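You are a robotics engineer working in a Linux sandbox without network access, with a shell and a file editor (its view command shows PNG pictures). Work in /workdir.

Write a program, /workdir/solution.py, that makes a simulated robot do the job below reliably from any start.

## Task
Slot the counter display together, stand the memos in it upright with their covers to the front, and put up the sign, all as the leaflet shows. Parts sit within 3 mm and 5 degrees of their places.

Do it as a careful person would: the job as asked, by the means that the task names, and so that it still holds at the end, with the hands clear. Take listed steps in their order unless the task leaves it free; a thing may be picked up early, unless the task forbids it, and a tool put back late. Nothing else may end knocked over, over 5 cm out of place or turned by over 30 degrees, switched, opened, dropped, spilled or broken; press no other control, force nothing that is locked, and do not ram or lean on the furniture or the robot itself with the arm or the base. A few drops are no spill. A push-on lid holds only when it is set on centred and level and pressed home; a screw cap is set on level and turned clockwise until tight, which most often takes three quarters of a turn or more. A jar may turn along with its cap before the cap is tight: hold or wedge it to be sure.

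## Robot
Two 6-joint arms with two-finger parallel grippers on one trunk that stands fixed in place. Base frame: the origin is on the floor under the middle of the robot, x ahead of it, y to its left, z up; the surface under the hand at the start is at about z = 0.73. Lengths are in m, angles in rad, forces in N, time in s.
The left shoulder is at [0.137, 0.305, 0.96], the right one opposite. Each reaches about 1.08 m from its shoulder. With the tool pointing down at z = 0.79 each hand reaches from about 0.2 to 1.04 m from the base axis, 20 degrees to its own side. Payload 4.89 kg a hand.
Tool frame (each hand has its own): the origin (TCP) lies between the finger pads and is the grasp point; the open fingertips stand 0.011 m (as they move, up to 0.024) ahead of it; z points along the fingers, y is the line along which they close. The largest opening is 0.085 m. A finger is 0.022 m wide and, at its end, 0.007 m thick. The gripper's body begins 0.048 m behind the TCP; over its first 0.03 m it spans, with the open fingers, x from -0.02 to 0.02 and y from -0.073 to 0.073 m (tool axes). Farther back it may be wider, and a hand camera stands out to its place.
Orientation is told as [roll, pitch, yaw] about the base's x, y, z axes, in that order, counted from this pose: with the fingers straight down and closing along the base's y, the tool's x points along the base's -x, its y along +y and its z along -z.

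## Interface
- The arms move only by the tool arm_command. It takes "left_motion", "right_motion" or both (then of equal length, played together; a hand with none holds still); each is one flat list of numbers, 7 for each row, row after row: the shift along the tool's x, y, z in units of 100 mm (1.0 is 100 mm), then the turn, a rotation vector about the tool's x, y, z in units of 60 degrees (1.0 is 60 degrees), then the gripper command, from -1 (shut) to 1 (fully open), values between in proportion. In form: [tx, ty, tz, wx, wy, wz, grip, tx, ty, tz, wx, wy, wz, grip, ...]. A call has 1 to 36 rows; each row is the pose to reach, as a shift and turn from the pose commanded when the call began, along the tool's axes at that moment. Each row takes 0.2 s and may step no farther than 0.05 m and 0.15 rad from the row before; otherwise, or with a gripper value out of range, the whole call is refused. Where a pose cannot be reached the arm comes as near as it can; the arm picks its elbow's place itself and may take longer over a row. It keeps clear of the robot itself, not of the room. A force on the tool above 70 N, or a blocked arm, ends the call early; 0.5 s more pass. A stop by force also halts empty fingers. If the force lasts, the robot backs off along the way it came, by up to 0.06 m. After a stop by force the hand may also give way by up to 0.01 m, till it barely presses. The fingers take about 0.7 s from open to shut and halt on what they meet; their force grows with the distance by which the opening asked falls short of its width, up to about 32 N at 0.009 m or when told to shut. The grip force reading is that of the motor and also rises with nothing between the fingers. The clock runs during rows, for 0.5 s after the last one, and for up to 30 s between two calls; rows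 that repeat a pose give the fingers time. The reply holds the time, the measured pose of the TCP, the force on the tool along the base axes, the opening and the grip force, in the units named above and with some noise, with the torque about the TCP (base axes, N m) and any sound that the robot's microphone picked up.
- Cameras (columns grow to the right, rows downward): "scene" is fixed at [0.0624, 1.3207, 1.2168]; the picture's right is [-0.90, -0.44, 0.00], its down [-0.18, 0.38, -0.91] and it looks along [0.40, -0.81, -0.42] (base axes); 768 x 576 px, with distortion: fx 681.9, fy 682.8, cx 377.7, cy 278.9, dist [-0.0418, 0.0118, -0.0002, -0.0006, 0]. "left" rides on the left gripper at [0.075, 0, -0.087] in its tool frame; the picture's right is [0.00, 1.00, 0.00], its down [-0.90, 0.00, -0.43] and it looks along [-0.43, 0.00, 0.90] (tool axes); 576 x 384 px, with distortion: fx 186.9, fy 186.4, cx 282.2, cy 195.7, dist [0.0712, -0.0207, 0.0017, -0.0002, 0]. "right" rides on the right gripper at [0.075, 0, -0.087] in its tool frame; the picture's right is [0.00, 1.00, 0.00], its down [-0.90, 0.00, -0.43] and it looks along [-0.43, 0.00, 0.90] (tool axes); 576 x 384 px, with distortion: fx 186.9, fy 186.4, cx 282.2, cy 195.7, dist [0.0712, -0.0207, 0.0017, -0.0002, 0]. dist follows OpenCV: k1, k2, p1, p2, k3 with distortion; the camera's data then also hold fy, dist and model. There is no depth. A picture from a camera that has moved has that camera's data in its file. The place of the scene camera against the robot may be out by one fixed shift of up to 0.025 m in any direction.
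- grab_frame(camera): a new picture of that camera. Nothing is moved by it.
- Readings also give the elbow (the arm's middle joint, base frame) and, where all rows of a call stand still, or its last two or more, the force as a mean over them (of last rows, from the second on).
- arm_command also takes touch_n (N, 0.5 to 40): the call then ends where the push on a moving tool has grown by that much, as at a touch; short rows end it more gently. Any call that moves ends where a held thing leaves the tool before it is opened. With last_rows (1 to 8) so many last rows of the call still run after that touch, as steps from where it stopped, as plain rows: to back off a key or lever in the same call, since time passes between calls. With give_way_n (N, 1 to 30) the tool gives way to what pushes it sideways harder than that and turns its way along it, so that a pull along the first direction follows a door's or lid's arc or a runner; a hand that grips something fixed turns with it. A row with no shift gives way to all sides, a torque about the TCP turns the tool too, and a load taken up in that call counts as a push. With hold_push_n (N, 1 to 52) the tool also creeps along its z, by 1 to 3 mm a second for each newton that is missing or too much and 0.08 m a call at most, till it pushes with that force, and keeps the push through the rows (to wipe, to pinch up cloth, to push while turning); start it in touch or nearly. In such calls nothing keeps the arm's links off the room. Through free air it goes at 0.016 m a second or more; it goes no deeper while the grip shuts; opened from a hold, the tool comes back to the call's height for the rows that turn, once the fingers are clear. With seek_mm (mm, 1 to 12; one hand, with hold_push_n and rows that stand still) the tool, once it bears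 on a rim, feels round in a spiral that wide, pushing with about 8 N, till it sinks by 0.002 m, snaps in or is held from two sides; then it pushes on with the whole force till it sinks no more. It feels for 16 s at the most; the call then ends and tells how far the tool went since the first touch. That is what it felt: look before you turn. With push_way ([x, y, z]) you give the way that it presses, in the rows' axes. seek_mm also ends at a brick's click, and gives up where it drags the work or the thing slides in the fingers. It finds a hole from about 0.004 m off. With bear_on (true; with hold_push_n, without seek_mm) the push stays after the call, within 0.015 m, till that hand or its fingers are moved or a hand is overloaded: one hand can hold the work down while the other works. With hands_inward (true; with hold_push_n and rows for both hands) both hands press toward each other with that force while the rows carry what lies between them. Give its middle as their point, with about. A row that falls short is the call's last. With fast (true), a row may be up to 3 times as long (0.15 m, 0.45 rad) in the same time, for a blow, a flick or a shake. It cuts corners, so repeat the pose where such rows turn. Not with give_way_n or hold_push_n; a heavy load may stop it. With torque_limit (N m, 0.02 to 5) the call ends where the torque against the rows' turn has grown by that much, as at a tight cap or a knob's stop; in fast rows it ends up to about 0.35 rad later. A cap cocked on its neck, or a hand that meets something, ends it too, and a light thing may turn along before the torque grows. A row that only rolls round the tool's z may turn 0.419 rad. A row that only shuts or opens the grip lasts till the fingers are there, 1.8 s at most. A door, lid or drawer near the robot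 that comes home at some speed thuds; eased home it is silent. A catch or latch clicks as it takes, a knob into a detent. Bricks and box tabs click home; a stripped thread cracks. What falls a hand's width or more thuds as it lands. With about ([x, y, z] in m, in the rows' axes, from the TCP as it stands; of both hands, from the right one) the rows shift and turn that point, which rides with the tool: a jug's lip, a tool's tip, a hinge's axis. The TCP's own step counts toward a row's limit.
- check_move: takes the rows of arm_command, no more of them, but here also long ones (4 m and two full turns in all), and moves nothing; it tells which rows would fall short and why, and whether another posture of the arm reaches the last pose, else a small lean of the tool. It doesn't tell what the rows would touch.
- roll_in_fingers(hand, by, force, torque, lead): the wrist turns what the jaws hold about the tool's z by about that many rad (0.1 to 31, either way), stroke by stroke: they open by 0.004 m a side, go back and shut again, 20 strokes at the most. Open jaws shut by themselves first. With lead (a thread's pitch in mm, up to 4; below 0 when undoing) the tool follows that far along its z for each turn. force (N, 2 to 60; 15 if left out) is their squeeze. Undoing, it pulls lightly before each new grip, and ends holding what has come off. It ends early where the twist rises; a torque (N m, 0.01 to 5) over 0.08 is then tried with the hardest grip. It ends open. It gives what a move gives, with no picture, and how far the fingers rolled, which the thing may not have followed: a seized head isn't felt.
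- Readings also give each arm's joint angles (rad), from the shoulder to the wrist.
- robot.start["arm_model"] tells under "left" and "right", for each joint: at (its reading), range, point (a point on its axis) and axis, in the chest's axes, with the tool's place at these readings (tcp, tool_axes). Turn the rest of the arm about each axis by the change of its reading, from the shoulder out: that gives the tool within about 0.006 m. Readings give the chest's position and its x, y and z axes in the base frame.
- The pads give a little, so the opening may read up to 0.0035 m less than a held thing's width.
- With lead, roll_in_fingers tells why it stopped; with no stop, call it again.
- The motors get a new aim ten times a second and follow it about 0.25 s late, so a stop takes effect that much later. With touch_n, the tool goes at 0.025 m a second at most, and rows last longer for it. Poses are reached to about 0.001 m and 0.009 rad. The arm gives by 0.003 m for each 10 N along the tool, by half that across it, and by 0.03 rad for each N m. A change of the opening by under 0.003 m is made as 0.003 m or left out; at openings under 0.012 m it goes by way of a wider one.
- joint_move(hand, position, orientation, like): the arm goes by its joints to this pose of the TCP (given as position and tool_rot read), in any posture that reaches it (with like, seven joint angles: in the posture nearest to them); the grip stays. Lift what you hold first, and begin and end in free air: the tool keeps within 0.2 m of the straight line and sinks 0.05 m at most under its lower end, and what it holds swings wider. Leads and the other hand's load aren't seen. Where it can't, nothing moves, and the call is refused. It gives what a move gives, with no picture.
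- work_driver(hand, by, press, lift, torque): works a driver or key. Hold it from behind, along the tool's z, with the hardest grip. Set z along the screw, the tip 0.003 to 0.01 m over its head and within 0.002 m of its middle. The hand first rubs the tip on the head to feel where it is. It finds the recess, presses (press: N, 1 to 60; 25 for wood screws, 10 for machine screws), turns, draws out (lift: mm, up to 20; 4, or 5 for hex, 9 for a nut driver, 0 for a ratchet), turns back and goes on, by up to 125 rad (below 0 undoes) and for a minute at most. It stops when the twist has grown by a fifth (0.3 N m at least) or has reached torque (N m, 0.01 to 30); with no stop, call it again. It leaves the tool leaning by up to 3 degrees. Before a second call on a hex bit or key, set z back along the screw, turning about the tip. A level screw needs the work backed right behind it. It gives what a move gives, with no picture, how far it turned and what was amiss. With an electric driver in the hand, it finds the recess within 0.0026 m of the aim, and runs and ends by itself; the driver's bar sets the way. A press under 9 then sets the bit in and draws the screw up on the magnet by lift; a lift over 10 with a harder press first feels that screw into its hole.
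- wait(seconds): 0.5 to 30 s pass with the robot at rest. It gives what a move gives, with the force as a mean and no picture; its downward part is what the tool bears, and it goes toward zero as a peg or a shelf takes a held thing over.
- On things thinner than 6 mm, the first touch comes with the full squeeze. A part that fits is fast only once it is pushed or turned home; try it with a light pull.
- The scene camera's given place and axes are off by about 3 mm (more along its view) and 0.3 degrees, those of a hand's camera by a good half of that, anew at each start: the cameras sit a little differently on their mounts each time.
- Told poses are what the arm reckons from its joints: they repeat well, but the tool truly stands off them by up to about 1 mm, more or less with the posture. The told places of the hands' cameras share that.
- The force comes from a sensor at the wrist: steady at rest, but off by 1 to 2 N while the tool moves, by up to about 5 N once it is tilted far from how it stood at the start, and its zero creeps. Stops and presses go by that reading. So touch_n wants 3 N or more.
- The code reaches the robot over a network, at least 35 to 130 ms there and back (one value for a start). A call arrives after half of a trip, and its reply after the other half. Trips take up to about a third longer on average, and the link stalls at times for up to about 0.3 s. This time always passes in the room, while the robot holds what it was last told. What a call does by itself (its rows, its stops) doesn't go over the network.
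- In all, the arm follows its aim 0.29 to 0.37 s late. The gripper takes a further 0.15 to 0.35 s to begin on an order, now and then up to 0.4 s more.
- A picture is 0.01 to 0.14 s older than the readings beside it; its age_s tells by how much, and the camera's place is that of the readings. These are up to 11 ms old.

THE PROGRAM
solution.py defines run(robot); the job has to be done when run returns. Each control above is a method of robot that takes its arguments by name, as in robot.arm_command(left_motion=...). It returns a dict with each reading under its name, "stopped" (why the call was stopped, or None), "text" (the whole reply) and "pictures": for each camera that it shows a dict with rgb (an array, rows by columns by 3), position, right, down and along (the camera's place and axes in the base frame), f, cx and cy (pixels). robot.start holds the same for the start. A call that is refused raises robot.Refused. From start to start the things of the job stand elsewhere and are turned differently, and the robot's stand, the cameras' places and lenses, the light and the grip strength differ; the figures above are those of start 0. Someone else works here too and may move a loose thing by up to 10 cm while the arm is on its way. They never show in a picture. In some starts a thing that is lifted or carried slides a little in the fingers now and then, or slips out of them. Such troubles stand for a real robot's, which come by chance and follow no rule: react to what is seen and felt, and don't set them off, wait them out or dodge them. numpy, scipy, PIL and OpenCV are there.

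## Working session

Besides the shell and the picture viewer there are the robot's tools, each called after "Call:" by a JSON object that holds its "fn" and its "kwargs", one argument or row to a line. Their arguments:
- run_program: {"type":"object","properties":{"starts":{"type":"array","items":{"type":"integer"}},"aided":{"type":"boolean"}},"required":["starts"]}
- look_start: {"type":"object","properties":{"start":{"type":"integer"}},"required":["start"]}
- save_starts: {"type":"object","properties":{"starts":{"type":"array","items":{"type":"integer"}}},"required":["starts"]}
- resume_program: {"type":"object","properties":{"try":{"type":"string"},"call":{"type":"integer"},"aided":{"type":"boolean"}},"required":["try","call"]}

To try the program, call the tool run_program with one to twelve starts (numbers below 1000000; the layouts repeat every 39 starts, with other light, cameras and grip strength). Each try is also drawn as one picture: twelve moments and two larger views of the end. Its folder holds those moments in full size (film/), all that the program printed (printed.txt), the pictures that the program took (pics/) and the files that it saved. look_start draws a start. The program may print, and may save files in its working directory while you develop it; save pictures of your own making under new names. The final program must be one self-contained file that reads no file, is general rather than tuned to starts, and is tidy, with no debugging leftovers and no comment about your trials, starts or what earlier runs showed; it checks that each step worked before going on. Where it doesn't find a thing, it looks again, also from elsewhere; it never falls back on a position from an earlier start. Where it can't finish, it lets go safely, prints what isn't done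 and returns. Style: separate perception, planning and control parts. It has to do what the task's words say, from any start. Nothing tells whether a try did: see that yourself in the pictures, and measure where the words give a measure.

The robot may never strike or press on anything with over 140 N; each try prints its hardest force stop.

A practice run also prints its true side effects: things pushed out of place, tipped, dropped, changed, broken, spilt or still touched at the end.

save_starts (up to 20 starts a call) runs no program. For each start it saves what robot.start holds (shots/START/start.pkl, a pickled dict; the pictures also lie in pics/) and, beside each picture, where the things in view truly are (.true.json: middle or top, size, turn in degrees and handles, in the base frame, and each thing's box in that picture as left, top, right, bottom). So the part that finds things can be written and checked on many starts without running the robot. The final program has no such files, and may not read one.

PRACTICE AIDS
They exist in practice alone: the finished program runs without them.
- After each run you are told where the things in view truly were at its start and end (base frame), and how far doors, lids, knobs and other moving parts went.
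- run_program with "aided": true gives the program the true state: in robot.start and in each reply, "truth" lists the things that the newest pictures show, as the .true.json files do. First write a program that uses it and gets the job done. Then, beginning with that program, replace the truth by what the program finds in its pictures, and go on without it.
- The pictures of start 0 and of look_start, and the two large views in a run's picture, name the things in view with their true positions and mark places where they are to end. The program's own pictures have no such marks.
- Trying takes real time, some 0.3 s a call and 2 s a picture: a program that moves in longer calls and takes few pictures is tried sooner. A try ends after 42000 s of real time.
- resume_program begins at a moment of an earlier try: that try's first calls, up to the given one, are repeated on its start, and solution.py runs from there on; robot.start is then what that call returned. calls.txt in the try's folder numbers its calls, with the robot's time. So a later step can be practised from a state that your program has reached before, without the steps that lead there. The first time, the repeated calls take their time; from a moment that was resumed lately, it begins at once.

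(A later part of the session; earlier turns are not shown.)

```bash
cd /workdir && cat src/c_vision.py src/d_survey.py src/e_scene.py
```

```text
# ======================================================================================
# Perception
# ======================================================================================

class Mount:
    """The correction to a camera's told pose (local), which lies within its play round a first guess (seat).

    A firm one belongs to the hand that does the work: things are measured against it.
    """

    def __init__(self, play, seat=np.eye(4), firm=False):
        self.local = self.seat = seat
        self.play, self.firm = play, firm


class View:
    """One picture with its camera, and the robot's own parts as they stood when it was taken."""

    def __init__(self, picture, mount, robot_boxes):
        axes = np.array([picture["right"], picture["down"], picture["along"]], float).T
        self.told = pose(picture["position"], Rotation.from_matrix(axes).as_matrix())
        self.focal = np.array([picture["f"], picture.get("fy", picture["f"])], float)
        self.centre = np.array([picture["cx"], picture["cy"]], float)
        self.dist = np.array(picture.get("dist", np.zeros(5)), float)
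        self.mount, self.robot_boxes = mount, robot_boxes
        self.rgb = np.asarray(picture["rgb"], np.uint8)
        self.size = np.array(self.rgb.shape[1::-1])
        self.corner = 1.05 * norm(self.size / 2 / self.focal)
        mix = np.array([[0.3, 0.5, 0.2], [1.0, -1.0, 0.0], [0.4, 0.4, -0.8]], np.float32)
        self.tones = cv2.transform(np.log(self.rgb.astype(np.float32) + 25), mix)
        self.tones[..., 1:] = cv2.GaussianBlur(self.tones[..., 1:], (0, 0), 0.6)

    @property
    def pose(self):
        return self.told @ self.mount.local

    @cached_property
    def hues(self):
        """Lightness, red over green and yellow over blue, as logarithms, with the bright parts as white."""
        logs = np.log(self.rgb.astype(np.float32) + 8)
        light = logs.mean(2)
        white = (light >= np.percentile(light, 60)) & (self.rgb.max(2) < 250)
        cast = np.median((logs - light[..., None])[white], 0) if white.any() else 0
        mix = np.array([[1 / 3, 1 / 3, 1 / 3], [1, -1, 0], [0.5, 0.5, -1]], np.float32)
        return cv2.transform(logs - np.float32(cast + np.percentile(light, 85)), mix)

    def project(self, points):
        """The pixels of points; far outside the picture for those that are out of view."""
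        T = self.pose
        q = (points - T[:3, 3]) @ T[:3, :3]
        depth = np.maximum(q[..., 2], 1e-4)
        x, y = q[..., 0] / depth, q[..., 1] / depth
        r = x * x + y * y
        k1, k2, p1, p2, k3 = self.dist
        scale = 1 + r * (k1 + r * (k2 + r * k3))
        bent = np.stack([x * scale + 2 * p1 * x * y + p2 * (r + 2 * x * x),
                         y * scale + p1 * (r + 2 * y * y) + 2 * p2 * x * y], -1)
        return np.where(r[..., None] < self.corner ** 2, bent * self.focal + self.centre, -1000.0)

    def inside(self, pixels, margin=3):
        return ((pixels > margin) & (pixels < self.size - 1 - margin)).all(-1)

    def sees(self, points, boxes):
        """Which points are in the picture and hidden neither by the boxes nor by the robot."""
        seen = self.inside(self.project(points))
        for hiding in (self.robot_boxes, boxes):
            seen[seen] = ~hiding.hide(self.pose[:3, 3], points[seen])
        return seen

    @staticmethod
    def sample(image, pixels):
        grid = pixels.astype(np.float32).reshape(len(pixels), -1, 2)
        values = cv2.remap(image, grid[..., 0], grid[..., 1], cv2.INTER_LINEAR, borderMode=cv2.BORDER_REPLICATE)
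        return values.reshape(pixels.shape[:-1] + image.shape[2:])


class Trace:
    """The edge samples of one body that one view can see, and what the picture shows across them."""

    STEP = 0.5
    FAINT = 0.05

    def __init__(self, view, body, hiding):
        self.view, self.body = view, body
        T = body.pose
        edges = body.shape.edges
        points = carry(T, edges[:, 0])
        sight = unit(view.pose[:3, 3] - points)
        turned = edges[:, 1:] @ T[:3, :3].T
        facing = (turned[:, 1:] * sight[:, None]).sum(-1).max(1) > 0.03
        facing &= abs((turned[:, 0] * sight).sum(-1)) < 0.99
        facing[facing] = view.sees(points[facing] + 0.001 * sight[facing], hiding)
        self.edges = edges[facing]

    def look(self, reach):
        """Project the samples, and measure the contrast along each one's normal, so many pixels far."""
        view, T = self.view, self.body.pose
        self.points = carry(T, self.edges[:, 0])
        self.pixels = view.project(self.points)
        slopes = (view.project(self.points[:, None] + 1e-4 * np.eye(3)) - self.pixels[:, None]) / 1e-4
        along = unit(np.einsum("ni,nij->nj", self.edges[:, 1] @ T[:3, :3].T, slopes))
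        self.normal = along[:, ::-1] * (1, -1)
        self.gain = np.einsum("nij,nj->ni", slopes, self.normal)
        offsets = np.arange(-reach - 1.5, reach + 1.6, self.STEP)
        across = self.pixels[:, None] + offsets[:, None] * self.normal[:, None]
        tones = sum(view.sample(view.tones, across + side * along[:, None]) for side in (-0.8, 0, 0.8)) / 3
        tones = tones[:, 2:] + 2 * tones[:, 1:-1] + tones[:, :-2]
        self.contrast = norm(tones[:, 2:] - tones[:, :-2], axis=-1) / 4
        self.offsets = offsets[2:-2]

    def peaks(self):
        c = self.contrast
        top = (c[:, 1:-1] >= c[:, :-2]) & (c[:, 1:-1] > c[:, 2:])
        bend = np.maximum(2 * c[:, 1:-1] - c[:, :-2] - c[:, 2:], 1e-9)
        at = self.offsets[1:-1] + self.STEP * np.clip((c[:, 2:] - c[:, :-2]) / (2 * bend), -0.5, 0.5)
        strength = c[:, 1:-1] ** 2 / (c[:, 1:-1] ** 2 + self.FAINT ** 2)
        return at, strength * top

    def nearest(self, width):
        """For each sample the offset of the likeliest edge in the picture, and the trust in it."""
        at, strength = self.peaks()
        trust = strength * np.exp(-0.5 * (at / width) ** 2)
        pick = np.arange(len(at)), trust.argmax(1)
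        return at[pick], trust[pick]

    def rewards(self, width):
        """For each sample and each offset, how near a clear edge it lies."""
        strength = self.peaks()[1].astype(np.float32)
        table = strength.copy()
        for k in range(1, min(int(2.5 * width / self.STEP) + 1, strength.shape[1])):
            fade = np.float32(np.exp(-0.5 * (k * self.STEP / width) ** 2))
            table[:, k:] = np.maximum(table[:, k:], fade * strength[:, :-k])
            table[:, :-k] = np.maximum(table[:, :-k], fade * strength[:, k:])
        return table

    def leverage(self, frame):
        """Pixels along each normal for a shift along, and a turn about, the axes of a frame."""
        R = frame[:3, :3]
        return np.c_[self.gain @ R, np.cross(self.points - frame[:3, 3], self.gain) @ R]

    def swell(self):
        """Pixels along each normal by which a part may look thicker than it is. The fit allows for that."""
        return 0.3 * MM * (self.gain @ self.body.pose[:3, 1]) * np.sign(self.edges[:, 0, 1])


Match = namedtuple("Match", "share count")


class Fitter:
    """Moves bodies, and corrects cameras, until the bodies' edges lie on those in the pictures."""

    def __init__(self, bodies):
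        self.bodies = bodies

    def traces(self, views, bodies):
        shown = list(dict.fromkeys(list(self.bodies) + list(bodies)))
        boxes = {b: b.boxes for b in shown}
        traces = []
        for body in bodies:
            hiding = Boxes.join(boxes[b].grown(-0.0004 if b is body else 0.0002) for b in shown)
            traces += [Trace(view, body, hiding) for view in views]
        return [t for t in traces if len(t.edges)]

    def match(self, views, bodies):
        """The share of the bodies' visible edges that the pictures bear out, and their number."""
        trust = [np.zeros(0)]
        for trace in self.traces(views, bodies):
            trace.look(2)
            trust.append(trace.nearest(0.8)[1])
        trust = np.concatenate(trust)
        return Match(trust.sum() / max(len(trust), 1), len(trust))

    def search(self, views, bodies, mover, span, pivot=np.eye(4), tries=6000):
        """Shift and turn the mover, within the span, to where the bodies' edges fit best."""
        traces = self.traces(views, bodies)
        if not traces:
            return
        free = np.nonzero(span)[0]
        levers = []
        for trace in traces:
            trace.look(1)
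            frame = trace.view.pose if isinstance(mover, Mount) else mover.pose @ pivot
            levers.append(trace.leverage(frame)[:, free] * span[free] * (-1 if isinstance(mover, Mount) else 1))
        lever = np.concatenate(levers)
        pixels = np.maximum(np.percentile(abs(lever), 85, axis=0), 0.3)
        step = max(0.7, (np.prod(2 * pixels + 1) / tries) ** (1 / len(free)))
        reach = int(min(60, np.percentile(abs(lever).sum(1), 95) + 3))
        tables = []
        for trace in traces:
            trace.look(reach)
            tables.append(trace.rewards(0.75 * step))
        table = np.concatenate(tables)
        table = np.pad(table - table.mean(1, keepdims=True), ((0, 0), (1, 1)))
        grid = np.array(list(itertools.product(*(np.linspace(-1, 1, 2 * int(np.ceil(p / step)) + 1) for p in pixels))))
        rows = np.arange(0, len(table), max(1, len(table) // 1200))
        index = (grid @ lever[rows].T / Trace.STEP + table.shape[1] / 2).astype(np.int32)
        score = table[rows, np.clip(index, 0, table.shape[1] - 1)].sum(1)
        move = np.zeros(6)
        move[free] = grid[np.argmax(score * (1 - 0.03 * (grid ** 2).sum(1)))] * span[free]
        mover.local = mover.local @ pivot @ untwist(move) @ inv(pivot)
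        if step > 1.0:
            finer = np.zeros(6)
            finer[free] = span[free] * np.minimum(1, 1.6 * step / pixels)
            self.search(views, bodies, mover, finer, pivot, tries)

    def refine(self, views, bodies, movers, homes=None, widths=(1.5, 1.0, 0.7, 0.7)):
        """Least squares over the movers (bodies or mounts), each with a spread.

        The spread counts from a mover's entry in homes, or else from where it is now.
        Returns how far each mover may still be off.
        """
        homes = {m: (homes or {}).get(m, m.local) for m in movers}
        slots = {m: slice(6 * k, 6 * k + 6) for k, m in enumerate(movers)}
        prior = np.diag(1 / (np.concatenate(list(movers.values())) ** 2 + 1e-14))
        traces = self.traces(views, bodies)
        for width in widths:
            normal = prior.copy()
            pull = -prior @ np.concatenate([twist(inv(homes[m]) @ m.local) for m in movers])
            for trace in traces:
                trace.look(3)
                offset, trust = trace.nearest(width)
                lever = np.zeros((len(offset), len(pull)))
                for mover in trace.body.lineage():
                    if mover in slots:
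                        lever[:, slots[mover]] = trace.leverage(mover.pose)
                if trace.view.mount in slots:
                    lever[:, slots[trace.view.mount]] = -trace.leverage(trace.view.pose)
                weight, swell = trust / 0.6 ** 2, trace.swell()
                weighted = lever.T * weight
                weighted -= np.outer(weighted @ swell, weight * swell) / (weight @ swell ** 2 + 1)
                normal += weighted @ lever
                pull += weighted @ offset
            step = np.linalg.solve(normal, pull)
            for mover in movers:
                mover.local = mover.local @ untwist(step[slots[mover]])
        doubts = np.sqrt(np.diag(inv(normal)))
        return {m: doubts[slots[m]] for m in movers}


def ramp(value, low, high):
    return np.clip((value - low) / (high - low), 0, 1)


def colour_shares(hues):
    """How much each pixel looks like each of the kit's colours, from 0 to 1."""
    light, red, yellow = np.moveaxis(hues, -1, 0)
    wood = ramp(yellow, 0.1, 0.2) * ramp(red, 0.02, 0.1) * ramp(red + yellow, 1.0, 0.8)
    teal, purple = ramp(red, -0.1, -0.3), ramp(yellow, -0.1, -0.22) * ramp(red, -0.1, 0.0)
    orange = ramp(red + yellow, 0.65, 0.85) * ramp(yellow, 0.2, 0.35) * ramp(red, 0.2, 0.3)
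    return {"wood": wood, "walnut": wood * ramp(light, 0.15, -0.45), "birch": wood * ramp(light, -1.0, -0.6),
            "teal": teal, "purple": purple, "orange": orange, "cover": np.maximum.reduce([teal, purple, orange]),
            "crimson": ramp(red - yellow, 0.35, 0.6) * ramp(red, 0.4, 0.6), "yellow": ramp(yellow - red, 0.35, 0.6),
            "plain": ramp(np.hypot(red, yellow), 0.25, 0.12), "dark": ramp(light, -0.2, -0.6)}


class Survey:
    """What several views agree on at each spot of level planes over the table."""

    CELL = 0.004

    def __init__(self, views, low, high):
        self.views, self.layers = views, {}
        self.low = np.array(low[:2], float)
        self.size = 2 * np.ceil((np.array(high[:2]) - self.low) / self.CELL / 2).astype(int)

    def layer(self, height):
        level = round(height / self.CELL)
        if level not in self.layers:
            spots = self.low + (2 * np.stack(np.indices(self.size // 2), -1) + 0.5) * self.CELL
            points = np.insert(spots, 2, TABLE_Z + level * self.CELL, axis=-1)
            sums, weights = {}, 0.1
            for view in self.views:
                looks, weight = self._looks(view, points)
                sums = {name: sums.get(name, 0) + weight * look for name, look in looks.items()}
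                weights = weights + weight
            self.layers[level] = {name: (total / weights).astype(np.float32) for name, total in sums.items()}
        return self.layers[level]

    def _looks(self, view, points):
        def to_cells(image):
            return cv2.resize(image, tuple(self.size[::-1].tolist()), interpolation=cv2.INTER_AREA)

        sight = view.pose[:3, 3] - points
        seen = view.sees(points.reshape(-1, 3), Boxes()).reshape(points.shape[:2])
        sharp = np.minimum(1, view.focal[0] * 0.0025 * sight[..., 2] / (sight ** 2).sum(-1)).clip(0) ** 2
        weight = to_cells(cv2.erode(seen.astype(np.float32), np.ones((3, 3))) * sharp)
        fine = cv2.resize(view.project(points).astype(np.float32), None, fx=4, fy=4)
        hues = view.sample(view.hues, fine)
        dx, dy = (cv2.Sobel(hues, cv2.CV_32F, *order, scale=1 / 8) for order in ((0, 1), (1, 0)))
        xx, yy, xy = (cv2.GaussianBlur((a * b).sum(-1), (0, 0), 1.0) for a, b in ((dx, dx), (dy, dy), (dx, dy)))
        energy = xx + yy + 0.04 ** 2
        looks = {"cos": to_cells((yy - xx) / energy), "sin": to_cells(-2 * xy / energy)}
        return {**colour_shares(to_cells(hues)), **looks}, weight

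    def places(self, members, count, yaws):
        """The likeliest poses, each with its score, of a group of (shape, pose within the group)."""
        marks = [(look, carry(T, points), weight / len(points), heading(T))
                 for shape, T in members for look, points, weight in shape.marks]
        total = sum(max(weight, 0) * len(points) for _, points, weight, _ in marks)
        pad = int(max(norm(points[:, :2], axis=1).max() for _, points, _, _ in marks) / self.CELL) + 2
        found = []
        for yaw in yaws:
            score = np.zeros(self.size, np.float32)
            for look, points, weight, turn in marks:
                layer, twice = self.layer(points[0, 2]), 2 * (yaw + turn)
                image = layer[look] if look != "edge" else cv2.addWeighted(
                    layer["cos"], np.cos(twice), layer["sin"], np.sin(twice), 0)
                image = cv2.copyMakeBorder(image * np.float32(weight / total), *[pad] * 4, cv2.BORDER_CONSTANT)
                for i, j in np.round(carry(standing(0, 0, 0, yaw), points)[:, :2] / self.CELL).astype(int) + pad:
                    score += image[i:i + self.size[0], j:j + self.size[1]]
            peaks = np.argwhere((score == cv2.dilate(score, np.ones((7, 7)))) & (score > 0.6 * score.max()))
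            found += [(score[tuple(at)], *(self.low + at * self.CELL), yaw) for at in peaks]
        best = []
        for score, x, y, yaw in sorted(found, reverse=True):
            if all(np.hypot(x - b[1], y - b[2]) > 0.025 or abs(wrap(yaw - b[3])) > 15 * DEG for b in best):
                best.append((score, x, y, yaw))
            if len(best) == count:
                break
        return [(score, standing(x, y, TABLE_Z, yaw)) for score, x, y, yaw in best]


class Scene:
    """What is known of the things on the table, and the ways to bring that up to date from pictures."""

    ON_TABLE = spread(3, 3, 0, 0, 0, 1)
    BORNE_OUT = 0.42
    AREA = (0.05, -0.7), (1.35, 1.2)
    STANDS = (RAIL_RACK, LONG_RACK, SHORT_RACK, UPRIGHT_RACK, BASE, LEAFLET)

    def __init__(self):
        self.bodies = []
        self.stands = {}
        self.fitter = Fitter(self.bodies)
        self.least_share = {shape: 0.18 if shape is LEAFLET else 0.3 for shape in self.STANDS}

    def group(self, root):
        """A stand, followed by what it carries."""
        return [root] + [b for b in self.bodies if root in b.lineage()[1:]]

    def obstacles(self, without=()):
        return Boxes.join(b.boxes for b in self.bodies if b not in without)

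    def unused(self):
        """The parts that are not yet in the display."""
        return [b for b in self.bodies if b not in self.stands.values() and b.parent is not self.stands[BASE]]

    def skyline(self):
        """The height of the tallest thing of the kit that stands on the table."""
        stands = [root for root in self.stands.values() if root.shape is not LEAFLET]
        return max([b.boxes.corners()[:, 2].max() for root in stands for b in self.group(root)], default=TABLE_Z)

    def footprint(self, further=()):
        """The outline round all stands, inside which there is sure to be table, and round further points."""
        corners = np.concatenate([np.reshape(further, (-1, 3))] + [root.boxes.corners() for root in self.stands.values()])
        return cv2.convexHull(corners[:, :2].astype(np.float32))

    def discover(self, views):
        """Look for the stands that are still missing: the racks, the base and the leaflet."""
        survey = Survey(views, *self.AREA)
        for shape in self.STANDS:
            if shape not in self.stands:
                root = Body(shape, np.eye(4))
                members = [root] + [Body(part, seat, root, RACK_PLAY[part]) for part, seat in RACK_SEATS.get(shape, [])]
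                if self.place(members, survey):
                    self.stands[shape] = root
                    self.bodies += members
        return len(self.stands) == len(self.STANDS)

    def find_again(self, views, root):
        """Look for a stand round the place where it was last seen."""
        middle, yaws = root.pose[:2, 3], heading(root.pose) + np.arange(-60, 61, 3) * DEG
        return self.place(self.group(root), Survey(views, middle - 0.34, middle + 0.34), yaws)

    def place(self, members, survey, yaws=np.arange(0, 360, 4) * DEG):
        """Put a stand, with what it carries, where the survey's pictures show it best."""
        root, others = members[0], self.obstacles(members)
        layout = [(b.shape, inv(root.pose) @ b.pose) for b in members]
        scored = []
        before = root.local
        for colours, root.local in survey.places(layout, 14, yaws):
            if len(scored) < 6 and root.boxes.gap(others) > -0.012:
                views = nearest_views(survey.views, root, 4)
                self.fitter.search(views, members, root, spread(12, 12, 0, 0, 0, 4), tries=1500)
                self.fitter.refine(views, members, {root: self.ON_TABLE}, widths=(1.5, 1.0))
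                scored.append((self.fitter.match(views, members).share + 0.5 * colours, colours, root.local))
        note('place', root.shape.name, *['%.2f/%.2f(%d,%d,%d)' % (s - c / 2, c, *(twist(T)[[0, 1, 5]] / [MM, MM, DEG])) for s, c, T in scored])
        score, _, best = max(scored, key=lambda entry: entry[0], default=(0, 0, before))
        root.local = best if score > 0.6 else before
        return score > 0.6

    def fit(self, views, bodies, widths=(1.5, 1.0, 0.7, 0.7)):
        """Refine the bodies, and the cameras' mounts with them, each within its play."""
        movers = list(bodies) + [view.mount for view in views]
        plays = {m: self.ON_TABLE if m.play is None else m.play for m in movers}
        return self.fitter.refine(views, bodies, plays, {m: m.seat for m in movers if m.play is not None}, widths)

    def fit_all(self, views):
        """Refine everything at once, with the cameras' mounts taken anew."""
        for view in views:
            view.mount.local = view.mount.seat
        self.fit(views, self.bodies, (2.5, 2.0, 1.5))
        self.fit(views, self.bodies)

    def track(self, views, root, span=spread(10, 6, 0, 0, 0, 1.5)):
        """Bring a stand and what it carries up to date. False if the views do not show it where it was."""
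        group = self.group(root)
        before = {mover: mover.local for mover in group + [view.mount for view in views]}
        leading = [view for view in views if view.mount.firm] or views
        self.fitter.search(leading, group, root, span, tries=2500)
        for view in views:
            if view not in leading:
                self.fitter.search([view], group, view.mount, spread(3, 3, 3), tries=500)
        self.fit(views, group, (2.0, 1.5, 1.0, 0.7))
        match = self.fitter.match(views, group)
        note('track', root.shape.name, *match, mm(inv(before[root]) @ root.local)[[0, 1, 5]], *[x for v in views[:3] for x in ('|', *self.fitter.match([v], group), mm(inv(v.mount.seat) @ v.mount.local)[:3].round(1))])
        if match.share < self.BORNE_OUT:
            note('lost', root.shape.name, *match)
            for mover, local in before.items():
                mover.local = local
        return match.share >= self.BORNE_OUT

    def locate(self, views, part, span, pivot=np.eye(4), leaps=()):
        """Find a part within a span of where it is thought to be, or of one of the leaps from there.

        It is moved far only if that fits better. Returns the share of its edges that are borne out.
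        """
        start, found = part.local, []
        for k, leap in enumerate((np.eye(4), np.eye(4), *leaps)):
            part.local = start @ pivot @ leap @ inv(pivot)
            if k:
                self.fitter.search(views, [part], part, span, pivot)
            self.fitter.refine(views, [part], {part: part.play})
            found.append((self.fitter.match(views, [part]).share - 0.04 * min(k, 2), part.local))
        share, part.local = max(found, key=lambda entry: entry[0])
        note('locate', part.shape.name, *[s for s, T in found], mm(inv(start) @ part.local), *['%.2f/%d' % self.fitter.match([v], [part]) for v in views])
        return share

    def out_of_place(self, views):
        """The stands, with their shares of edges borne out, that the views should show well but do not."""
        matches = {root: self.fitter.match(views, self.group(root)) for root in self.stands.values()}
        note('stands', *['%.2f/%d' % m for m in matches.values()])
        return [(root, share) for root, (share, count) in matches.items()
                if count > 100 and share < self.least_share[root.shape]]

    def align_camera(self, view):
        """Find how the scene camera truly stands, from the things whose places are known."""
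        self.fitter.search([view], self.bodies, view.mount, spread(30, 30, 30))
        self.fitter.refine([view], self.bodies, {view.mount: view.mount.play}, widths=(2, 1.5, 1, 0.7, 0.7))
        note('scene camera', mm(view.mount.local), *self.fitter.match([view], self.bodies))

    def face_hues(self, views, body, xs, side, zs):
        """For each view that faces it, a patch of one face of a part (x by z), not a number where hidden."""
        depth = side * (body.shape.boxes.halves[0, 1] / MM + 0.2)
        points = carry(body.pose, np.array(list(itertools.product(xs, [depth], zs))) * MM)
        for view in views:
            if side * body.pose[:3, 1] @ unit(view.pose[:3, 3] - points.mean(0)) > 0.15:
                hues = view.sample(view.hues, view.project(points))
                hues[~view.sees(points, self.obstacles([body]).grown(0.002))] = np.nan
                yield hues.reshape(len(xs), len(zs), 3)

    def read_memos(self, views):
        """Give each memo its colour, and turn it so that its spiral is where the pictures show one."""
        memos = [b for b in self.bodies if b.shape is MEMO]
        angles = []
        for memo in memos:
            patches = [p.reshape(-1, 3) for side in (-1, 1)
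                       for p in self.face_hues(views, memo, range(-24, 25, 6), side, range(84, 123, 4))]
            _, red, yellow = np.nanmedian(np.concatenate(patches + [np.full((1, 3), 0.0)]), 0)
            angles.append(wrap(np.arctan2(yellow, red) - 70 * DEG))
            ripples = [[], []]
            for end, side in itertools.product((0, 1), (-1, 1)):
                xs = np.arange(33, 41.) * (2 * end - 1)
                for patch in self.face_hues(views, memo, xs, side, np.arange(60, 121.)):
                    ripples[end] += [abs(patch[:, 3:, 0] - patch[:, :-3, 0]).ravel()]
            left, right = (np.nanmean(np.concatenate(r + [np.zeros(1)])) for r in ripples)
            note('memo', angles[-1] / DEG + 70, np.hypot(red, yellow), left, right)
            memo.seat = memo.local = memo.seat @ standing(0, 0, 0, np.pi * (right > left))
        for shape in (LONG_RACK, SHORT_RACK):
            self.track(nearest_views(views, self.stands[shape], 4), self.stands[shape], spread(7, 2, 0, 0, 0, 1))
        for rank, k in enumerate(np.argsort(angles)):
            memos[k].colour = ("purple", "orange", "teal")[rank * 3 // len(memos)]

    def read_name_rail(self, views):
        """Turn the name rail so that its front is the face with the lettering."""
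        rail = next(b for b in self.bodies if b.shape is NAME_RAIL)
        lettering = []
        for side in (-1, 1):
            patches = list(self.face_hues(views, rail, range(-38, 39, 2), side, range(16, 34, 2)))
            lettering.append(max([np.nanstd(p[..., 0]) for p in patches if np.isfinite(p).mean() > 0.5], default=np.nan))
        note('lettering', *lettering)
        if lettering[1] > max(0.15, 2 * np.nan_to_num(lettering[0])):
            rail.seat = rail.local = rail.seat @ standing(0, 0, 0, np.pi)


def nearest_views(views, body, count):
    """The views that show a body largest."""
    points = body.boxes.corners()

    def size(view):
        return view.sees(points, Boxes()).mean() * view.focal[0] / norm(view.pose[:3, 3] - points.mean(0))

    return sorted(views, key=size, reverse=True)[:count]
```

```bash
cd /workdir && cat src/f_planning.py
```

```text
# ======================================================================================
# Planning
# ======================================================================================

# How a kind of part is handled, in millimetres: the spots (x, top, thickness) where it may be held,
# how far the fingers reach down over it, their opening on the way in and on the way out, how far over
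# its seat it may be let go, and the turns about the vertical with which it looks the same.
Handling = namedtuple("Handling", "spots overlaps approach release early turns")
RAIL_SPOTS = [(x, 40, 4) for x in (0, 11, -11, 22, -22, 66, -66, 77, -77, 88, -88, 99, -99, 110, -110)]
HANDLING = {
    BASE: Handling([(x, 72, 37) for x in (0, 15, -15)], (22,), 60, 60, 0, (0,)),
    UPRIGHT: Handling([(x, 106, 4) for x in (19, 10, 27)], (28, 20), 20, 16, 0, (0,)),
    NAME_RAIL: Handling(RAIL_SPOTS, (16, 12), 20, 14, 12, (0,)),
    RAIL: Handling(RAIL_SPOTS, (16, 12), 20, 14, 12, (0, np.pi)),
    MEMO: Handling([(x, 127, 8) for x in (0, 14, -12, 28, -22)], (22,), 24, 20, 0, (0,)),
    SIGN: Handling([(0, 122, 8), (22, 120, 2), (40, 120, 2)], (20, 14), 24, 20, 16, (0,)),
}

# How a kind of part goes into the display: how exactly it is aimed along and through its face (mm), the push
# that ends its way down (N), the share of that way after which it is looked at again, how near its seat it
# must get before it is let go (mm), its play once it is in, and how far round its seat it is looked for.
Fit = namedtuple("Fit", "slack push halt engaged play search")
RAIL_FIT = Fit((0.5, 0.6), 7, 0.3, 15, spread(0.4, 0.4, 0.5, 1, 0.15, 0.1), spread(0, 0, 20, 0, 4, 0))
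FITS = {
    UPRIGHT: Fit((0.7, 0.4), 8, 0.35, 2, spread(0.4, 0.3, 0.5, 0.5, 0.3, 0.3), spread(6, 0, 12, 0, 7, 0)),
    NAME_RAIL: RAIL_FIT,
    RAIL: RAIL_FIT,
    MEMO: Fit((0.6, 0.9), 4, 0.5, 2, spread(1, 2, 0.5, 2, 0.3, 1), spread(0, 4, 12, 5, 5, 0)),
    SIGN: Fit((0.5, 0.5), 5, 0.3, 18, spread(0.4, 0.4, 1, 1, 1, 3), spread(0, 0, 20, 3, 3, 0)),
}

Pick = namedtuple("Pick", "hand part grasp")
Setting = namedtuple("Setting", "seat early")


def pointing(place, yaw=0.0, tilt=0.0):
    """A tool pose with the fingers down, then tilted forward, then turned about the vertical."""
    return standing(*place, yaw) @ pose(turn=(0, -tilt, 0)) @ pose(turn=FINGERS_DOWN)


def raised(T, *heights):
    """A pose, or each of several, at these heights over where it is."""
    return np.array([shifted(T, height * UP) for height in heights])


def backed(T, *distances):
    """A tool pose, or each of several, drawn back along its fingers by these distances."""
    return np.array([T @ pose((0, 0, -distance)) for distance in distances])


@lru_cache(maxsize=None)
def grasps(shape):
    """Ways to hold a part by its faces from above: their costs, and the tool's poses in the part's frame."""
    how, costs, poses = HANDLING[shape], [], []
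    for (x, z, thickness), overlap, tilt, flip in itertools.product(how.spots, how.overlaps, range(-52, 53, 4), (0, np.pi)):
        costs.append(abs(tilt) / 10 + abs(x - how.spots[0][0]) / 30 + (how.overlaps[0] - overlap) / 4)
        top = pointing((x * MM, TOP_STEP_Y * MM * (shape is BASE), z * MM), flip, tilt * DEG)
        poses.append(top @ pose((0, 0, (overlap - finger_tip(thickness * MM)) * MM)))
    return np.array(costs), np.array(poses)


class Step:
    """One step of the leaflet: a kind of part and its seat in the base's frame.

    Entry is the height over its seat at which the part first meets the display as it then stands.
    """

    def __init__(self, name, shape, colour, seat, entry, display):
        self.name, self.shape, self.colour = name, shape, colour
        self.seat, self.entry, self.display = seat, entry, display
        self.part, self.origin, self.done = None, None, False

    def way_in(self, height):
        """The part's pose at a height over its seat, in the seat's frame.

        An upright leans forward and slides down the back of its slot, so as to clear the low ledge in front.
        """
        if self.shape is not UPRIGHT:
            return pose(height * UP)
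        heel = 36.5 * MM * X
        back = np.interp(height / MM, (0, 5, 36, 56), (0, 0.8, 0.8, -1)) * MM
        lean = np.interp(height / MM, (0.5, 6), (0, -1.5)) * DEG
        return pose(heel + back * X + height * UP, lean * Y) @ pose(-heel)

    def release_heights(self, tools, obstacles, margin):
        """How far over these tool poses the part must be let go for the fingers to have room; else infinite."""
        how = HANDLING[self.shape]
        fingers = gripper_boxes(how.release * MM)
        clear, early = np.ones(len(tools), bool), np.full(len(tools), np.inf)
        for height in np.r_[np.linspace(self.entry + 0.012, 0.02, 4), np.arange(16, -1, -2) * MM]:
            clear[clear] = fingers.gaps_at(shifted(tools[clear], height * UP), obstacles, 2 * margin) > margin
            early[clear] = height
        return np.where(early <= how.early * MM, early, np.inf)

    @cached_property
    def grasps(self):
        """Those grasps, with their costs, that leave the hand room at the seat."""
        costs, holds = grasps(self.shape)
        costs = costs + self.release_heights(self.seat @ holds, self.display, 0.0012) / 0.006
        return costs[costs < np.inf], holds[costs < np.inf]


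def leaflet_steps():
    """The leaflet's steps in their order."""
    rows = [(f"upright {k + 1}", UPRIGHT, None, (x, 0, 4), 90, 68) for k, x in enumerate(SLOTS_X)]
    rows += [(f"rail {k}" if k else "name rail", RAIL if k else NAME_RAIL, None, (0, y, z), 0, 36)
             for k, (y, z) in enumerate(RAILS_YZ)]
    rows += [(f"{colour} memo of row {k + 1}", MEMO, colour, (x, y, z), 0, min(70, 112 - z))
             for k, (y, z) in enumerate(POCKETS_YZ) for x, colour in zip(POCKETS_X, COLUMNS)]
    rows += [("sign", SIGN, None, SIGN_XYZ, 0, 38)]
    steps, display = [], BASE.boxes
    for name, shape, colour, place, yaw, entry in rows:
        steps.append(Step(name, shape, colour, standing(*np.array(place) * MM, yaw * DEG), entry * MM, display))
        display = Boxes.join([display, shape.boxes.at(steps[-1].seat)])
    return steps


class Paths:
    """Reach, clearance and routes for the arms."""

    RESTS = {"left": (0.34, 0.58, 1.16), "right": (0.36, -0.56, 1.16)}
    ROOM = Boxes.drawn((0, 1600, -1200, 1400, 600, 1000 * TABLE_Z), (-300, 170, -500, 500, 0, 900))

    def __init__(self, scene, hands):
        self.scene, self.hands = scene, hands

    def other(self, hand):
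        return self.hands[hand is self.hands[0]]

    def rest(self, hand):
        return pointing(self.RESTS[hand.side])

    def obstacles(self, hand, without=(), beside=None):
        """What a hand must avoid while the other one is at a given pose, or else at rest."""
        other = self.other(hand)
        beside = self.rest(other) if beside is None else beside
        return Boxes.join([self.scene.obstacles(without), other.boxes(0.008, 0.008, beside)])

    @staticmethod
    def strain(hand, poses):
        """How awkward a way through poses (the first axis) is for an arm; infinite if it is out of reach."""
        q, limits = hand.arm.joints(poses), hand.arm.limits
        spare, elbow = np.minimum(q - limits[:, 0], limits[:, 1] - q).min((0, -1)), q[..., 2].min(0)
        lean = abs(hand.arm.lean(q)).max(0)
        possible = (spare > 0.06) & (elbow > 0.14) & (lean < 1.2) & (np.ptp(q[..., 5], axis=0) < 1)
        cost = 6 * ramp(elbow, 0.7, -0.3) + 8 * ramp(elbow, 0.28, 0.14) + 3 * ramp(spare, 0.3, 0.06) + ramp(lean, 0.8, 1.2)
        return np.where(possible, cost, np.inf)

    def is_clear(self, hand, poses, tool, obstacles, margin):
        return (tool.at(poses).gap(Boxes.join([obstacles, self.ROOM]), 2 * margin) > margin
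                and hand.arm.links(hand.arm.joints(poses)).gap(obstacles, 0.02) > 0.008)

    def highest(self, hand, T, height):
        """The pose raised by as much of the height as the arm can reach."""
        while height > 0 and self.strain(hand, raised(T, height)) > 8:
            height -= 0.004
        return shifted(T, max(height, 0) * UP)

    def ladder(self, hand, T, tool, obstacles):
        """Postures that rise from a pose through free room, drawing in where the arm is too short."""
        rungs = [T]
        while rungs[-1][2, 3] < 1.25:
            inward = unit((hand.arm.foot - rungs[-1][:3, 3]) * (1, 1, 0))
            steps = (shifted(rungs[-1], 0.012 * UP + pull * inward) for pull in np.arange(0, 0.04, 0.003))
            rung = next((T for T in steps if self.strain(hand, T[None]) < 11), None)
            if rung is None or not self.is_clear(hand, rung, tool, obstacles, 0.0003):
                break
            rungs.append(rung)
        return list(hand.arm.joints(np.array(rungs)))

    def route(self, hand, goal):
        """Joint postures that lead a hand, with its load, to a pose through free room; or None."""
        tool, obstacles = hand.tool(), self.obstacles(hand, [hand.load], self.other(hand).pose)
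        up, down = self.ladder(hand, hand.aim, tool, obstacles), self.ladder(hand, goal, tool, obstacles)
        overhead = Boxes.join([obstacles, self.ROOM.at(pose((0, 0, self.scene.skyline() - TABLE_Z - 0.015)))])
        middle = hand.arm.tool((up[0] + down[0]) / 2)[:3, 3] - hand.arm.foot
        inside = hand.arm.foot + 0.5 * unit(middle * (1, 1, 0)) + (1.2 - hand.arm.foot[2]) * UP
        detour = hand.arm.joints(pointing(inside))

        def is_free(postures, boxes, margin):
            ways = [np.linspace(a, b, int(abs(b - a) @ (1.0, 0.9, 0.5, 0.3, 0.3, 0.15) / 0.015) + 2)
                    for a, b in zip(postures, postures[1:])]
            poses = hand.arm.tool(np.concatenate(ways))
            return (tool.at(poses).gap(Boxes.join([boxes, self.ROOM]), 2 * margin) > margin
                    and self.is_clear(hand, poses, tool, obstacles, 0.001))

        for boxes, margin in ((overhead, 0.03), (obstacles, 0.03), (obstacles, 0.012), (obstacles, 0.004)):
            free = [[k for k, q in enumerate(rungs) if is_free([q, q], boxes, margin)] for rungs in (up, down)]
            pairs = sorted(itertools.product(*(sorted(set(ks[::4] + ks[-1:])) for ks in free)), key=sum)
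            for by_detour, (i, j) in itertools.product((False, True), pairs):
                between = [np.r_[detour[:5], q[5]] for q in (up[i], down[j])] if by_detour else []
                if is_free([up[i], *between, down[j]], boxes, margin):
                    return up[1:i + 1] + between + down[j::-1]
        return None

    def viewpoints(self, hand, points, distances, worth, obstacles):
        """Costs and tool poses, best first, from which a hand's camera frames the points.

        Worth tells, from 0 to 1, how good a place for the camera is.
        """
        middle = (points.min(0) + points.max(0)) / 2
        cameras = np.concatenate([pose(middle) @ OUTLOOKS @ pose((0, 0, -distance)) for distance in distances])
        tools, eyes = cameras @ pose(-CAMERA_PLACE), cameras[:, 0, :3, 3]
        x, y, z = np.moveaxis((points - eyes[:, None])[:, None] @ cameras[..., :3, :3], -1, 0)
        framed = ((abs(y) < 1.1 * z) & (-0.55 * z < x) & (x < 0.33 * z)).mean(-1)
        costs = self.strain(hand, tools[None]) + 10 * (1 - framed) + 0.2 * abs(hand.arm.joints(tools) - hand.joints)[..., 5]
        known = self.scene.footprint([*self.RESTS.values(), *(each.arm.foot for each in self.hands)])
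        for k, wrist in enumerate((cameras[:, 0] @ (0, 0, -0.15, 1))[:, :2].tolist()):
            usable = (costs[k] < 14).any() and cv2.pointPolygonTest(known, wrist, True) > -0.06
            costs[k] += -4 * np.log(worth(eyes[k]) + 0.01) if usable else np.inf
        costs, tools = np.nan_to_num(costs, nan=np.inf).ravel(), tools.reshape(-1, 4, 4)
        for k in np.argsort(costs)[:min(400, (costs < 22).sum())]:
            if self.is_clear(hand, tools[k], hand.tool(), obstacles, 0.03):
                yield costs[k], tools[k]

    def overview(self, points, toward, distance):
        """A hand and a tool pose whose camera sees the points from about the given direction; or None."""
        middle, options = (points.min(0) + points.max(0)) / 2, []
        for hand in [hand for hand in self.hands if hand.load] or self.hands:
            found = self.viewpoints(hand, points, (distance,), lambda eye: (0.5 + unit(eye - middle) @ unit(toward) / 2) ** 6,
                                    self.obstacles(hand, [hand.load]))
            options += [(cost + (hand.duty is RESTING), hand, T) for cost, T in itertools.islice(found, 1)]
        return min(options, key=lambda option: option[0])[1:] if options else None

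    def watch_route(self, worker, part, poses, tools):
        """A route for the other hand to a good view of a part's face, while part and worker go through poses."""
        helper, things = self.other(worker), self.scene.obstacles([part])
        outline = part.shape.edges[::len(part.shape.edges) // 30, 0]
        stages = [(carry(T, outline), Boxes.join([things, worker.boxes(0.001, 0.005, tool)])) for T, tool in zip(poses, tools)]

        def worth(eye):
            sight = eye - stages[-1][0].mean(0)
            seen = np.mean([~hiding.hide(eye, points + 0.003 * unit(sight)) for points, hiding in stages])
            return seen * abs(unit(sight) @ poses[0][:3, 1]) * np.sqrt(0.2 / norm(sight))

        found = self.viewpoints(helper, np.concatenate([points for points, _ in stages]), (0.2, 0.26, 0.34), worth,
                                Boxes.join([self.scene.obstacles(), worker.boxes(0.025, 0.03, tools)]))
        routes = (self.route(helper, T) for _, T in itertools.islice(found, 6))
        return next((route for route in routes if route), None)


class Planner(Paths):
    """Chooses where the base stands, and which hand holds which part in what way."""

    HANDOVER = 9.0
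    HOPELESS = 40.0
    LIFT = 0.036

    def seat_strain(self, hand, step, base_poses, holds):
        return self.strain(hand, raised(base_poses @ step.seat @ holds, 0, step.entry + 0.008))

    def can_take(self, pick):
        way_in = raised(pick.part.pose @ pick.grasp, 0, 0.5 * self.LIFT, self.LIFT)
        fingers = gripper_boxes(HANDLING[pick.part.shape].approach * MM)
        return self.is_clear(pick.hand, way_in, fingers, self.obstacles(pick.hand, [pick.part]), 0.0015)

    def setting(self, pick, step, margin=0.0003):
        """How a part that is held like this goes to the step's seat; None if it cannot."""
        base, options = self.scene.stands[BASE].pose, []
        for turn in HANDLING[step.shape].turns:
            seat = step.seat @ standing(0, 0, 0, turn)
            home, obstacles = base @ seat @ pick.grasp, self.obstacles(pick.hand, [pick.part])
            early = step.release_heights(home[None], obstacles, margin)[0]
            way = raised(home, min(early, step.entry), step.entry + 0.008)
            cost = self.strain(pick.hand, way) + early / 0.006
            if cost < np.inf and self.is_clear(pick.hand, way, gripper_boxes(0.008), obstacles, margin):
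                options.append((cost, Setting(seat, early)))
        return min(options, key=lambda option: option[0])[1] if options else None

    def fetch(self, step, parts):
        """The best way to take one of these parts so that it gets to the step's seat; or None."""
        base, options = self.scene.stands[BASE].pose, []
        for part, hand in itertools.product(parts, self.hands):
            habit = 1.5 * (hand.duty is not WORKING) - abs(part.seat[1, 3]) / 0.05
            costs, holds = step.grasps
            costs = costs + self.seat_strain(hand, step, base, holds)
            ways = [(costs, standing(0, 0, 0, turn) @ holds, True) for turn in HANDLING[step.shape].turns]
            costs, holds = grasps(step.shape)
            for costs, holds, direct in ways + [(costs + self.HANDOVER, holds, False)]:
                costs = costs + habit + self.strain(hand, raised(part.pose @ holds, 0, self.LIFT))
                options += [(costs[k], Pick(hand, part, holds[k]), direct) for k in np.nonzero(costs < np.inf)[0]]
        meetings = 0
        for _, pick, direct in sorted(options, key=lambda option: option[0]):
            if (direct or meetings < 12) and self.can_take(pick):
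                meetings += not direct
                if self.setting(pick, step, 0.0012) if direct else self.meeting(pick, step):
                    return pick
        return None

    def pressing(self, part, x):
        """A hand and a tool pose with the shut fingertips across a seated part's top, near a spot along it."""
        seated, tips, options = part.parent.pose @ part.seat, gripper_boxes(0), []
        ways = list(itertools.product(HANDLING[part.shape].spots, range(-48, 49, 8), (-30, 0, 30, 150, 180, 210)))
        tools = np.array([seated @ pointing((spot * MM, 0, top * MM), yaw * DEG, tilt * DEG)
                          @ pose((-11 * MM * np.sign(tilt), 0, -finger_tip(0) * MM)) for (spot, top, _), tilt, yaw in ways])
        costs = np.array([abs(spot - x / MM) / 20 + abs(tilt) / 12 + 2 * (yaw % 180 == 0) for (spot, _, _), tilt, yaw in ways])
        for hand in self.hands:
            effort = costs + self.strain(hand, raised(tools, 0, 0.025)) + 3 * (hand.duty is not WORKING)
            effort += 0.3 * abs(hand.arm.joints(tools) - hand.joints)[:, 5]
            options += [(effort[k], hand, tools[k]) for k in np.nonzero(effort < np.inf)[0]]
        for _, hand, tool in sorted(options, key=lambda option: option[0]):
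            beside = self.other(hand).pose if hand.duty is WORKING else None
            if self.is_clear(hand, raised(tool, 0, 0.025), tips, self.obstacles(hand, [part], beside), 0.0015):
                return hand, tool
        return None

    def meeting(self, pick, step):
        """Where a hand holds out its part, and how the other one takes it for the step's seat; or None."""
        giver, taker, shape = pick.hand, self.other(pick.hand), pick.part.shape
        fingers = gripper_boxes(HANDLING[shape].approach * MM)
        costs, holds = step.grasps
        costs = np.tile(costs + self.seat_strain(taker, step, self.scene.stands[BASE].pose, holds), len(HANDLING[shape].turns))
        holds = np.concatenate([standing(0, 0, 0, turn) @ holds for turn in HANDLING[shape].turns])
        gaps = fingers.gaps_at(backed(holds, 0, 0.025, 0.05), fingers.at(backed(pick.grasp, 0, 0.025, 0.05)))
        costs = np.where(gaps.reshape(3, -1).min(0) > 0.024, costs, np.inf)
        places = itertools.product((0.55, 0.65, 0.75), np.arange(-0.2, 0.31, 0.1), (1.0, 1.06))
        middle = pose(-shape.boxes.corners().mean(0))
        poses = np.array([pose(place, turn) @ middle for place in places for turn in HELD_OUT])
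        effort = self.strain(giver, backed(poses @ pick.grasp, 0, 0.05)) + 2 * (1 - poses[:, 2, 2])
        things = self.scene.obstacles([pick.part])
        for k in np.argsort(costs)[:min(8, (costs < np.inf).sum())]:
            taking = Pick(taker, pick.part, holds[k])
            if not self.setting(taking, step, 0.0012):
                continue
            total = effort + self.strain(taker, backed(poses @ holds[k], 0, 0.05))
            total += norm(poses[:, :2, 3] - self.scene.stands[BASE].pose[:2, 3], axis=1) / 0.2
            for T in poses[np.argsort(total)[:min(60, (total < np.inf).sum())]]:
                giving = backed(T @ pick.grasp, 0, 0.05)
                beside = Boxes.join([things, giver.arm.links(giver.arm.joints(giving)).grown(0.03)])
                if (self.is_clear(giver, giving, Boxes.join([fingers, shape.boxes.at(inv(pick.grasp))]), things, 0.04)
                        and self.is_clear(taker, backed(T @ holds[k], 0, 0.05), fingers, beside, 0.01)):
                    return giving[0], taking
        return None

    def effort(self, steps, base_poses):
        """How hard the steps would be with the base at each of these poses."""
        parts, squares = self.scene.unused(), 0
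        for step in steps:
            part = next((p for p in parts if (p.shape, p.colour) == (step.shape, step.colour)), None)
            parts = [p for p in parts if p is not part]
            least = np.full(len(base_poses), self.HOPELESS if part else 0.0)
            for hand in self.hands if part else ():
                costs, holds = step.grasps
                takes = [self.strain(hand, raised(part.pose @ standing(0, 0, 0, turn) @ holds, 0, self.LIFT))
                         for turn in HANDLING[step.shape].turns]
                costs = costs + np.minimum(np.min(takes, 0), self.HANDOVER)
                some = np.argsort(costs)[np.unique(np.geomspace(1, len(costs), 150).astype(int)) - 1]
                seating = self.seat_strain(hand, step, base_poses[:, None], holds[some])
                least = np.minimum(least, (costs[some] + seating).min(1))
            squares = squares + least ** 2
        return np.sqrt(squares)

    def base_move(self, steps):
        """A grasp of the base and a pose near by where the steps are easier to reach; None if it stands well."""
        base, random = self.scene.stands[BASE], np.random.default_rng(0)
        group = self.scene.group(base)
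        bulk = Boxes.join(b.boxes for b in group).at(inv(base.pose))
        others, table = self.scene.obstacles(group), self.scene.footprint()
        room = bulk.at(base.pose).gap(others) - 0.001

        def along(moves, share):
            return np.array([base.pose @ standing(x, y, 0, yaw) for x, y, yaw in share * moves]).reshape(-1, 4, 4)

        def rated(moves):
            for share, margin in ((1, 0.016), (0.5, 0.008), (0.25, 0.008), (0.75, 0.008)):
                moves = moves[bulk.gaps_at(along(moves, share), others, 0.02) > min(margin, room)]
            corners = [BASE.boxes.at(T).corners()[:8, :2].tolist() for T in along(moves, 1)]
            moves = moves[[all(cv2.pointPolygonTest(table, p, True) > -0.002 for p in ps) for ps in corners]][:150]
            size = np.maximum(norm(moves[:, :2], axis=1) / 0.045, abs(moves[:, 2]) / (25 * DEG))
            return list(zip(self.effort(steps, along(moves, 1)) + 2.5 + size + 4 * (size > 1), map(tuple, moves)))

        as_it_is = self.effort(steps, base.pose[None])[0]
        if as_it_is < 9:
            return None
        scale, best = np.array([0.06, 0.06, 25 * DEG]), [(as_it_is, (0, 0, 0))]
        for shrink in (1, 0.5, 0.25, 0.12):
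            seeds = np.array([move for _, move in best[:6]])
            best = sorted(best + rated(random.choice(seeds, 1500) + shrink * scale * random.normal(size=(1500, 3))))
        costs, holds = grasps(BASE)
        note('base move', as_it_is, best[0][0], np.array(best[0][1]) / [MM, MM, DEG])
        for effort, move in best[:40]:
            if effort >= as_it_is:
                break
            way = np.concatenate([along(np.array([move]), share) for share in (0, 0.33, 0.67, 1)])
            tools = np.concatenate([way, raised(way[[0, -1]], self.LIFT)[0]])[:, None] @ holds
            options = [(cost, hand, k) for hand in self.hands
                       for k, cost in enumerate(costs + self.strain(hand, tools)) if cost < 12]
            for _, hand, k in sorted(options, key=lambda option: option[0]):
                pick, fingers = Pick(hand, base, holds[k]), gripper_boxes(HANDLING[BASE].approach * MM)
                if self.can_take(pick) and self.is_clear(hand, tools[:, k], fingers, self.obstacles(hand, group), 0.004):
                    return pick, way[-1]
        return None


HELD_OUT = [Rotation.from_euler("xyz", angles, degrees=True).as_matrix()
            for angles in itertools.product((0, -45, 45), (0, -25, 25, -50, 50), range(0, 360, 20))]


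OUTLOOKS = np.array([[pointing((0, 0, 0), yaw * DEG, tilt * DEG) @ pose(turn=roll * DEG * Z) for roll in range(0, 360, 30)]
                     for tilt, every in ((0, 360), (15, 30), (30, 20), (45, 15), (60, 15), (72, 15))
                     for yaw in range(0, 360, every)])
```

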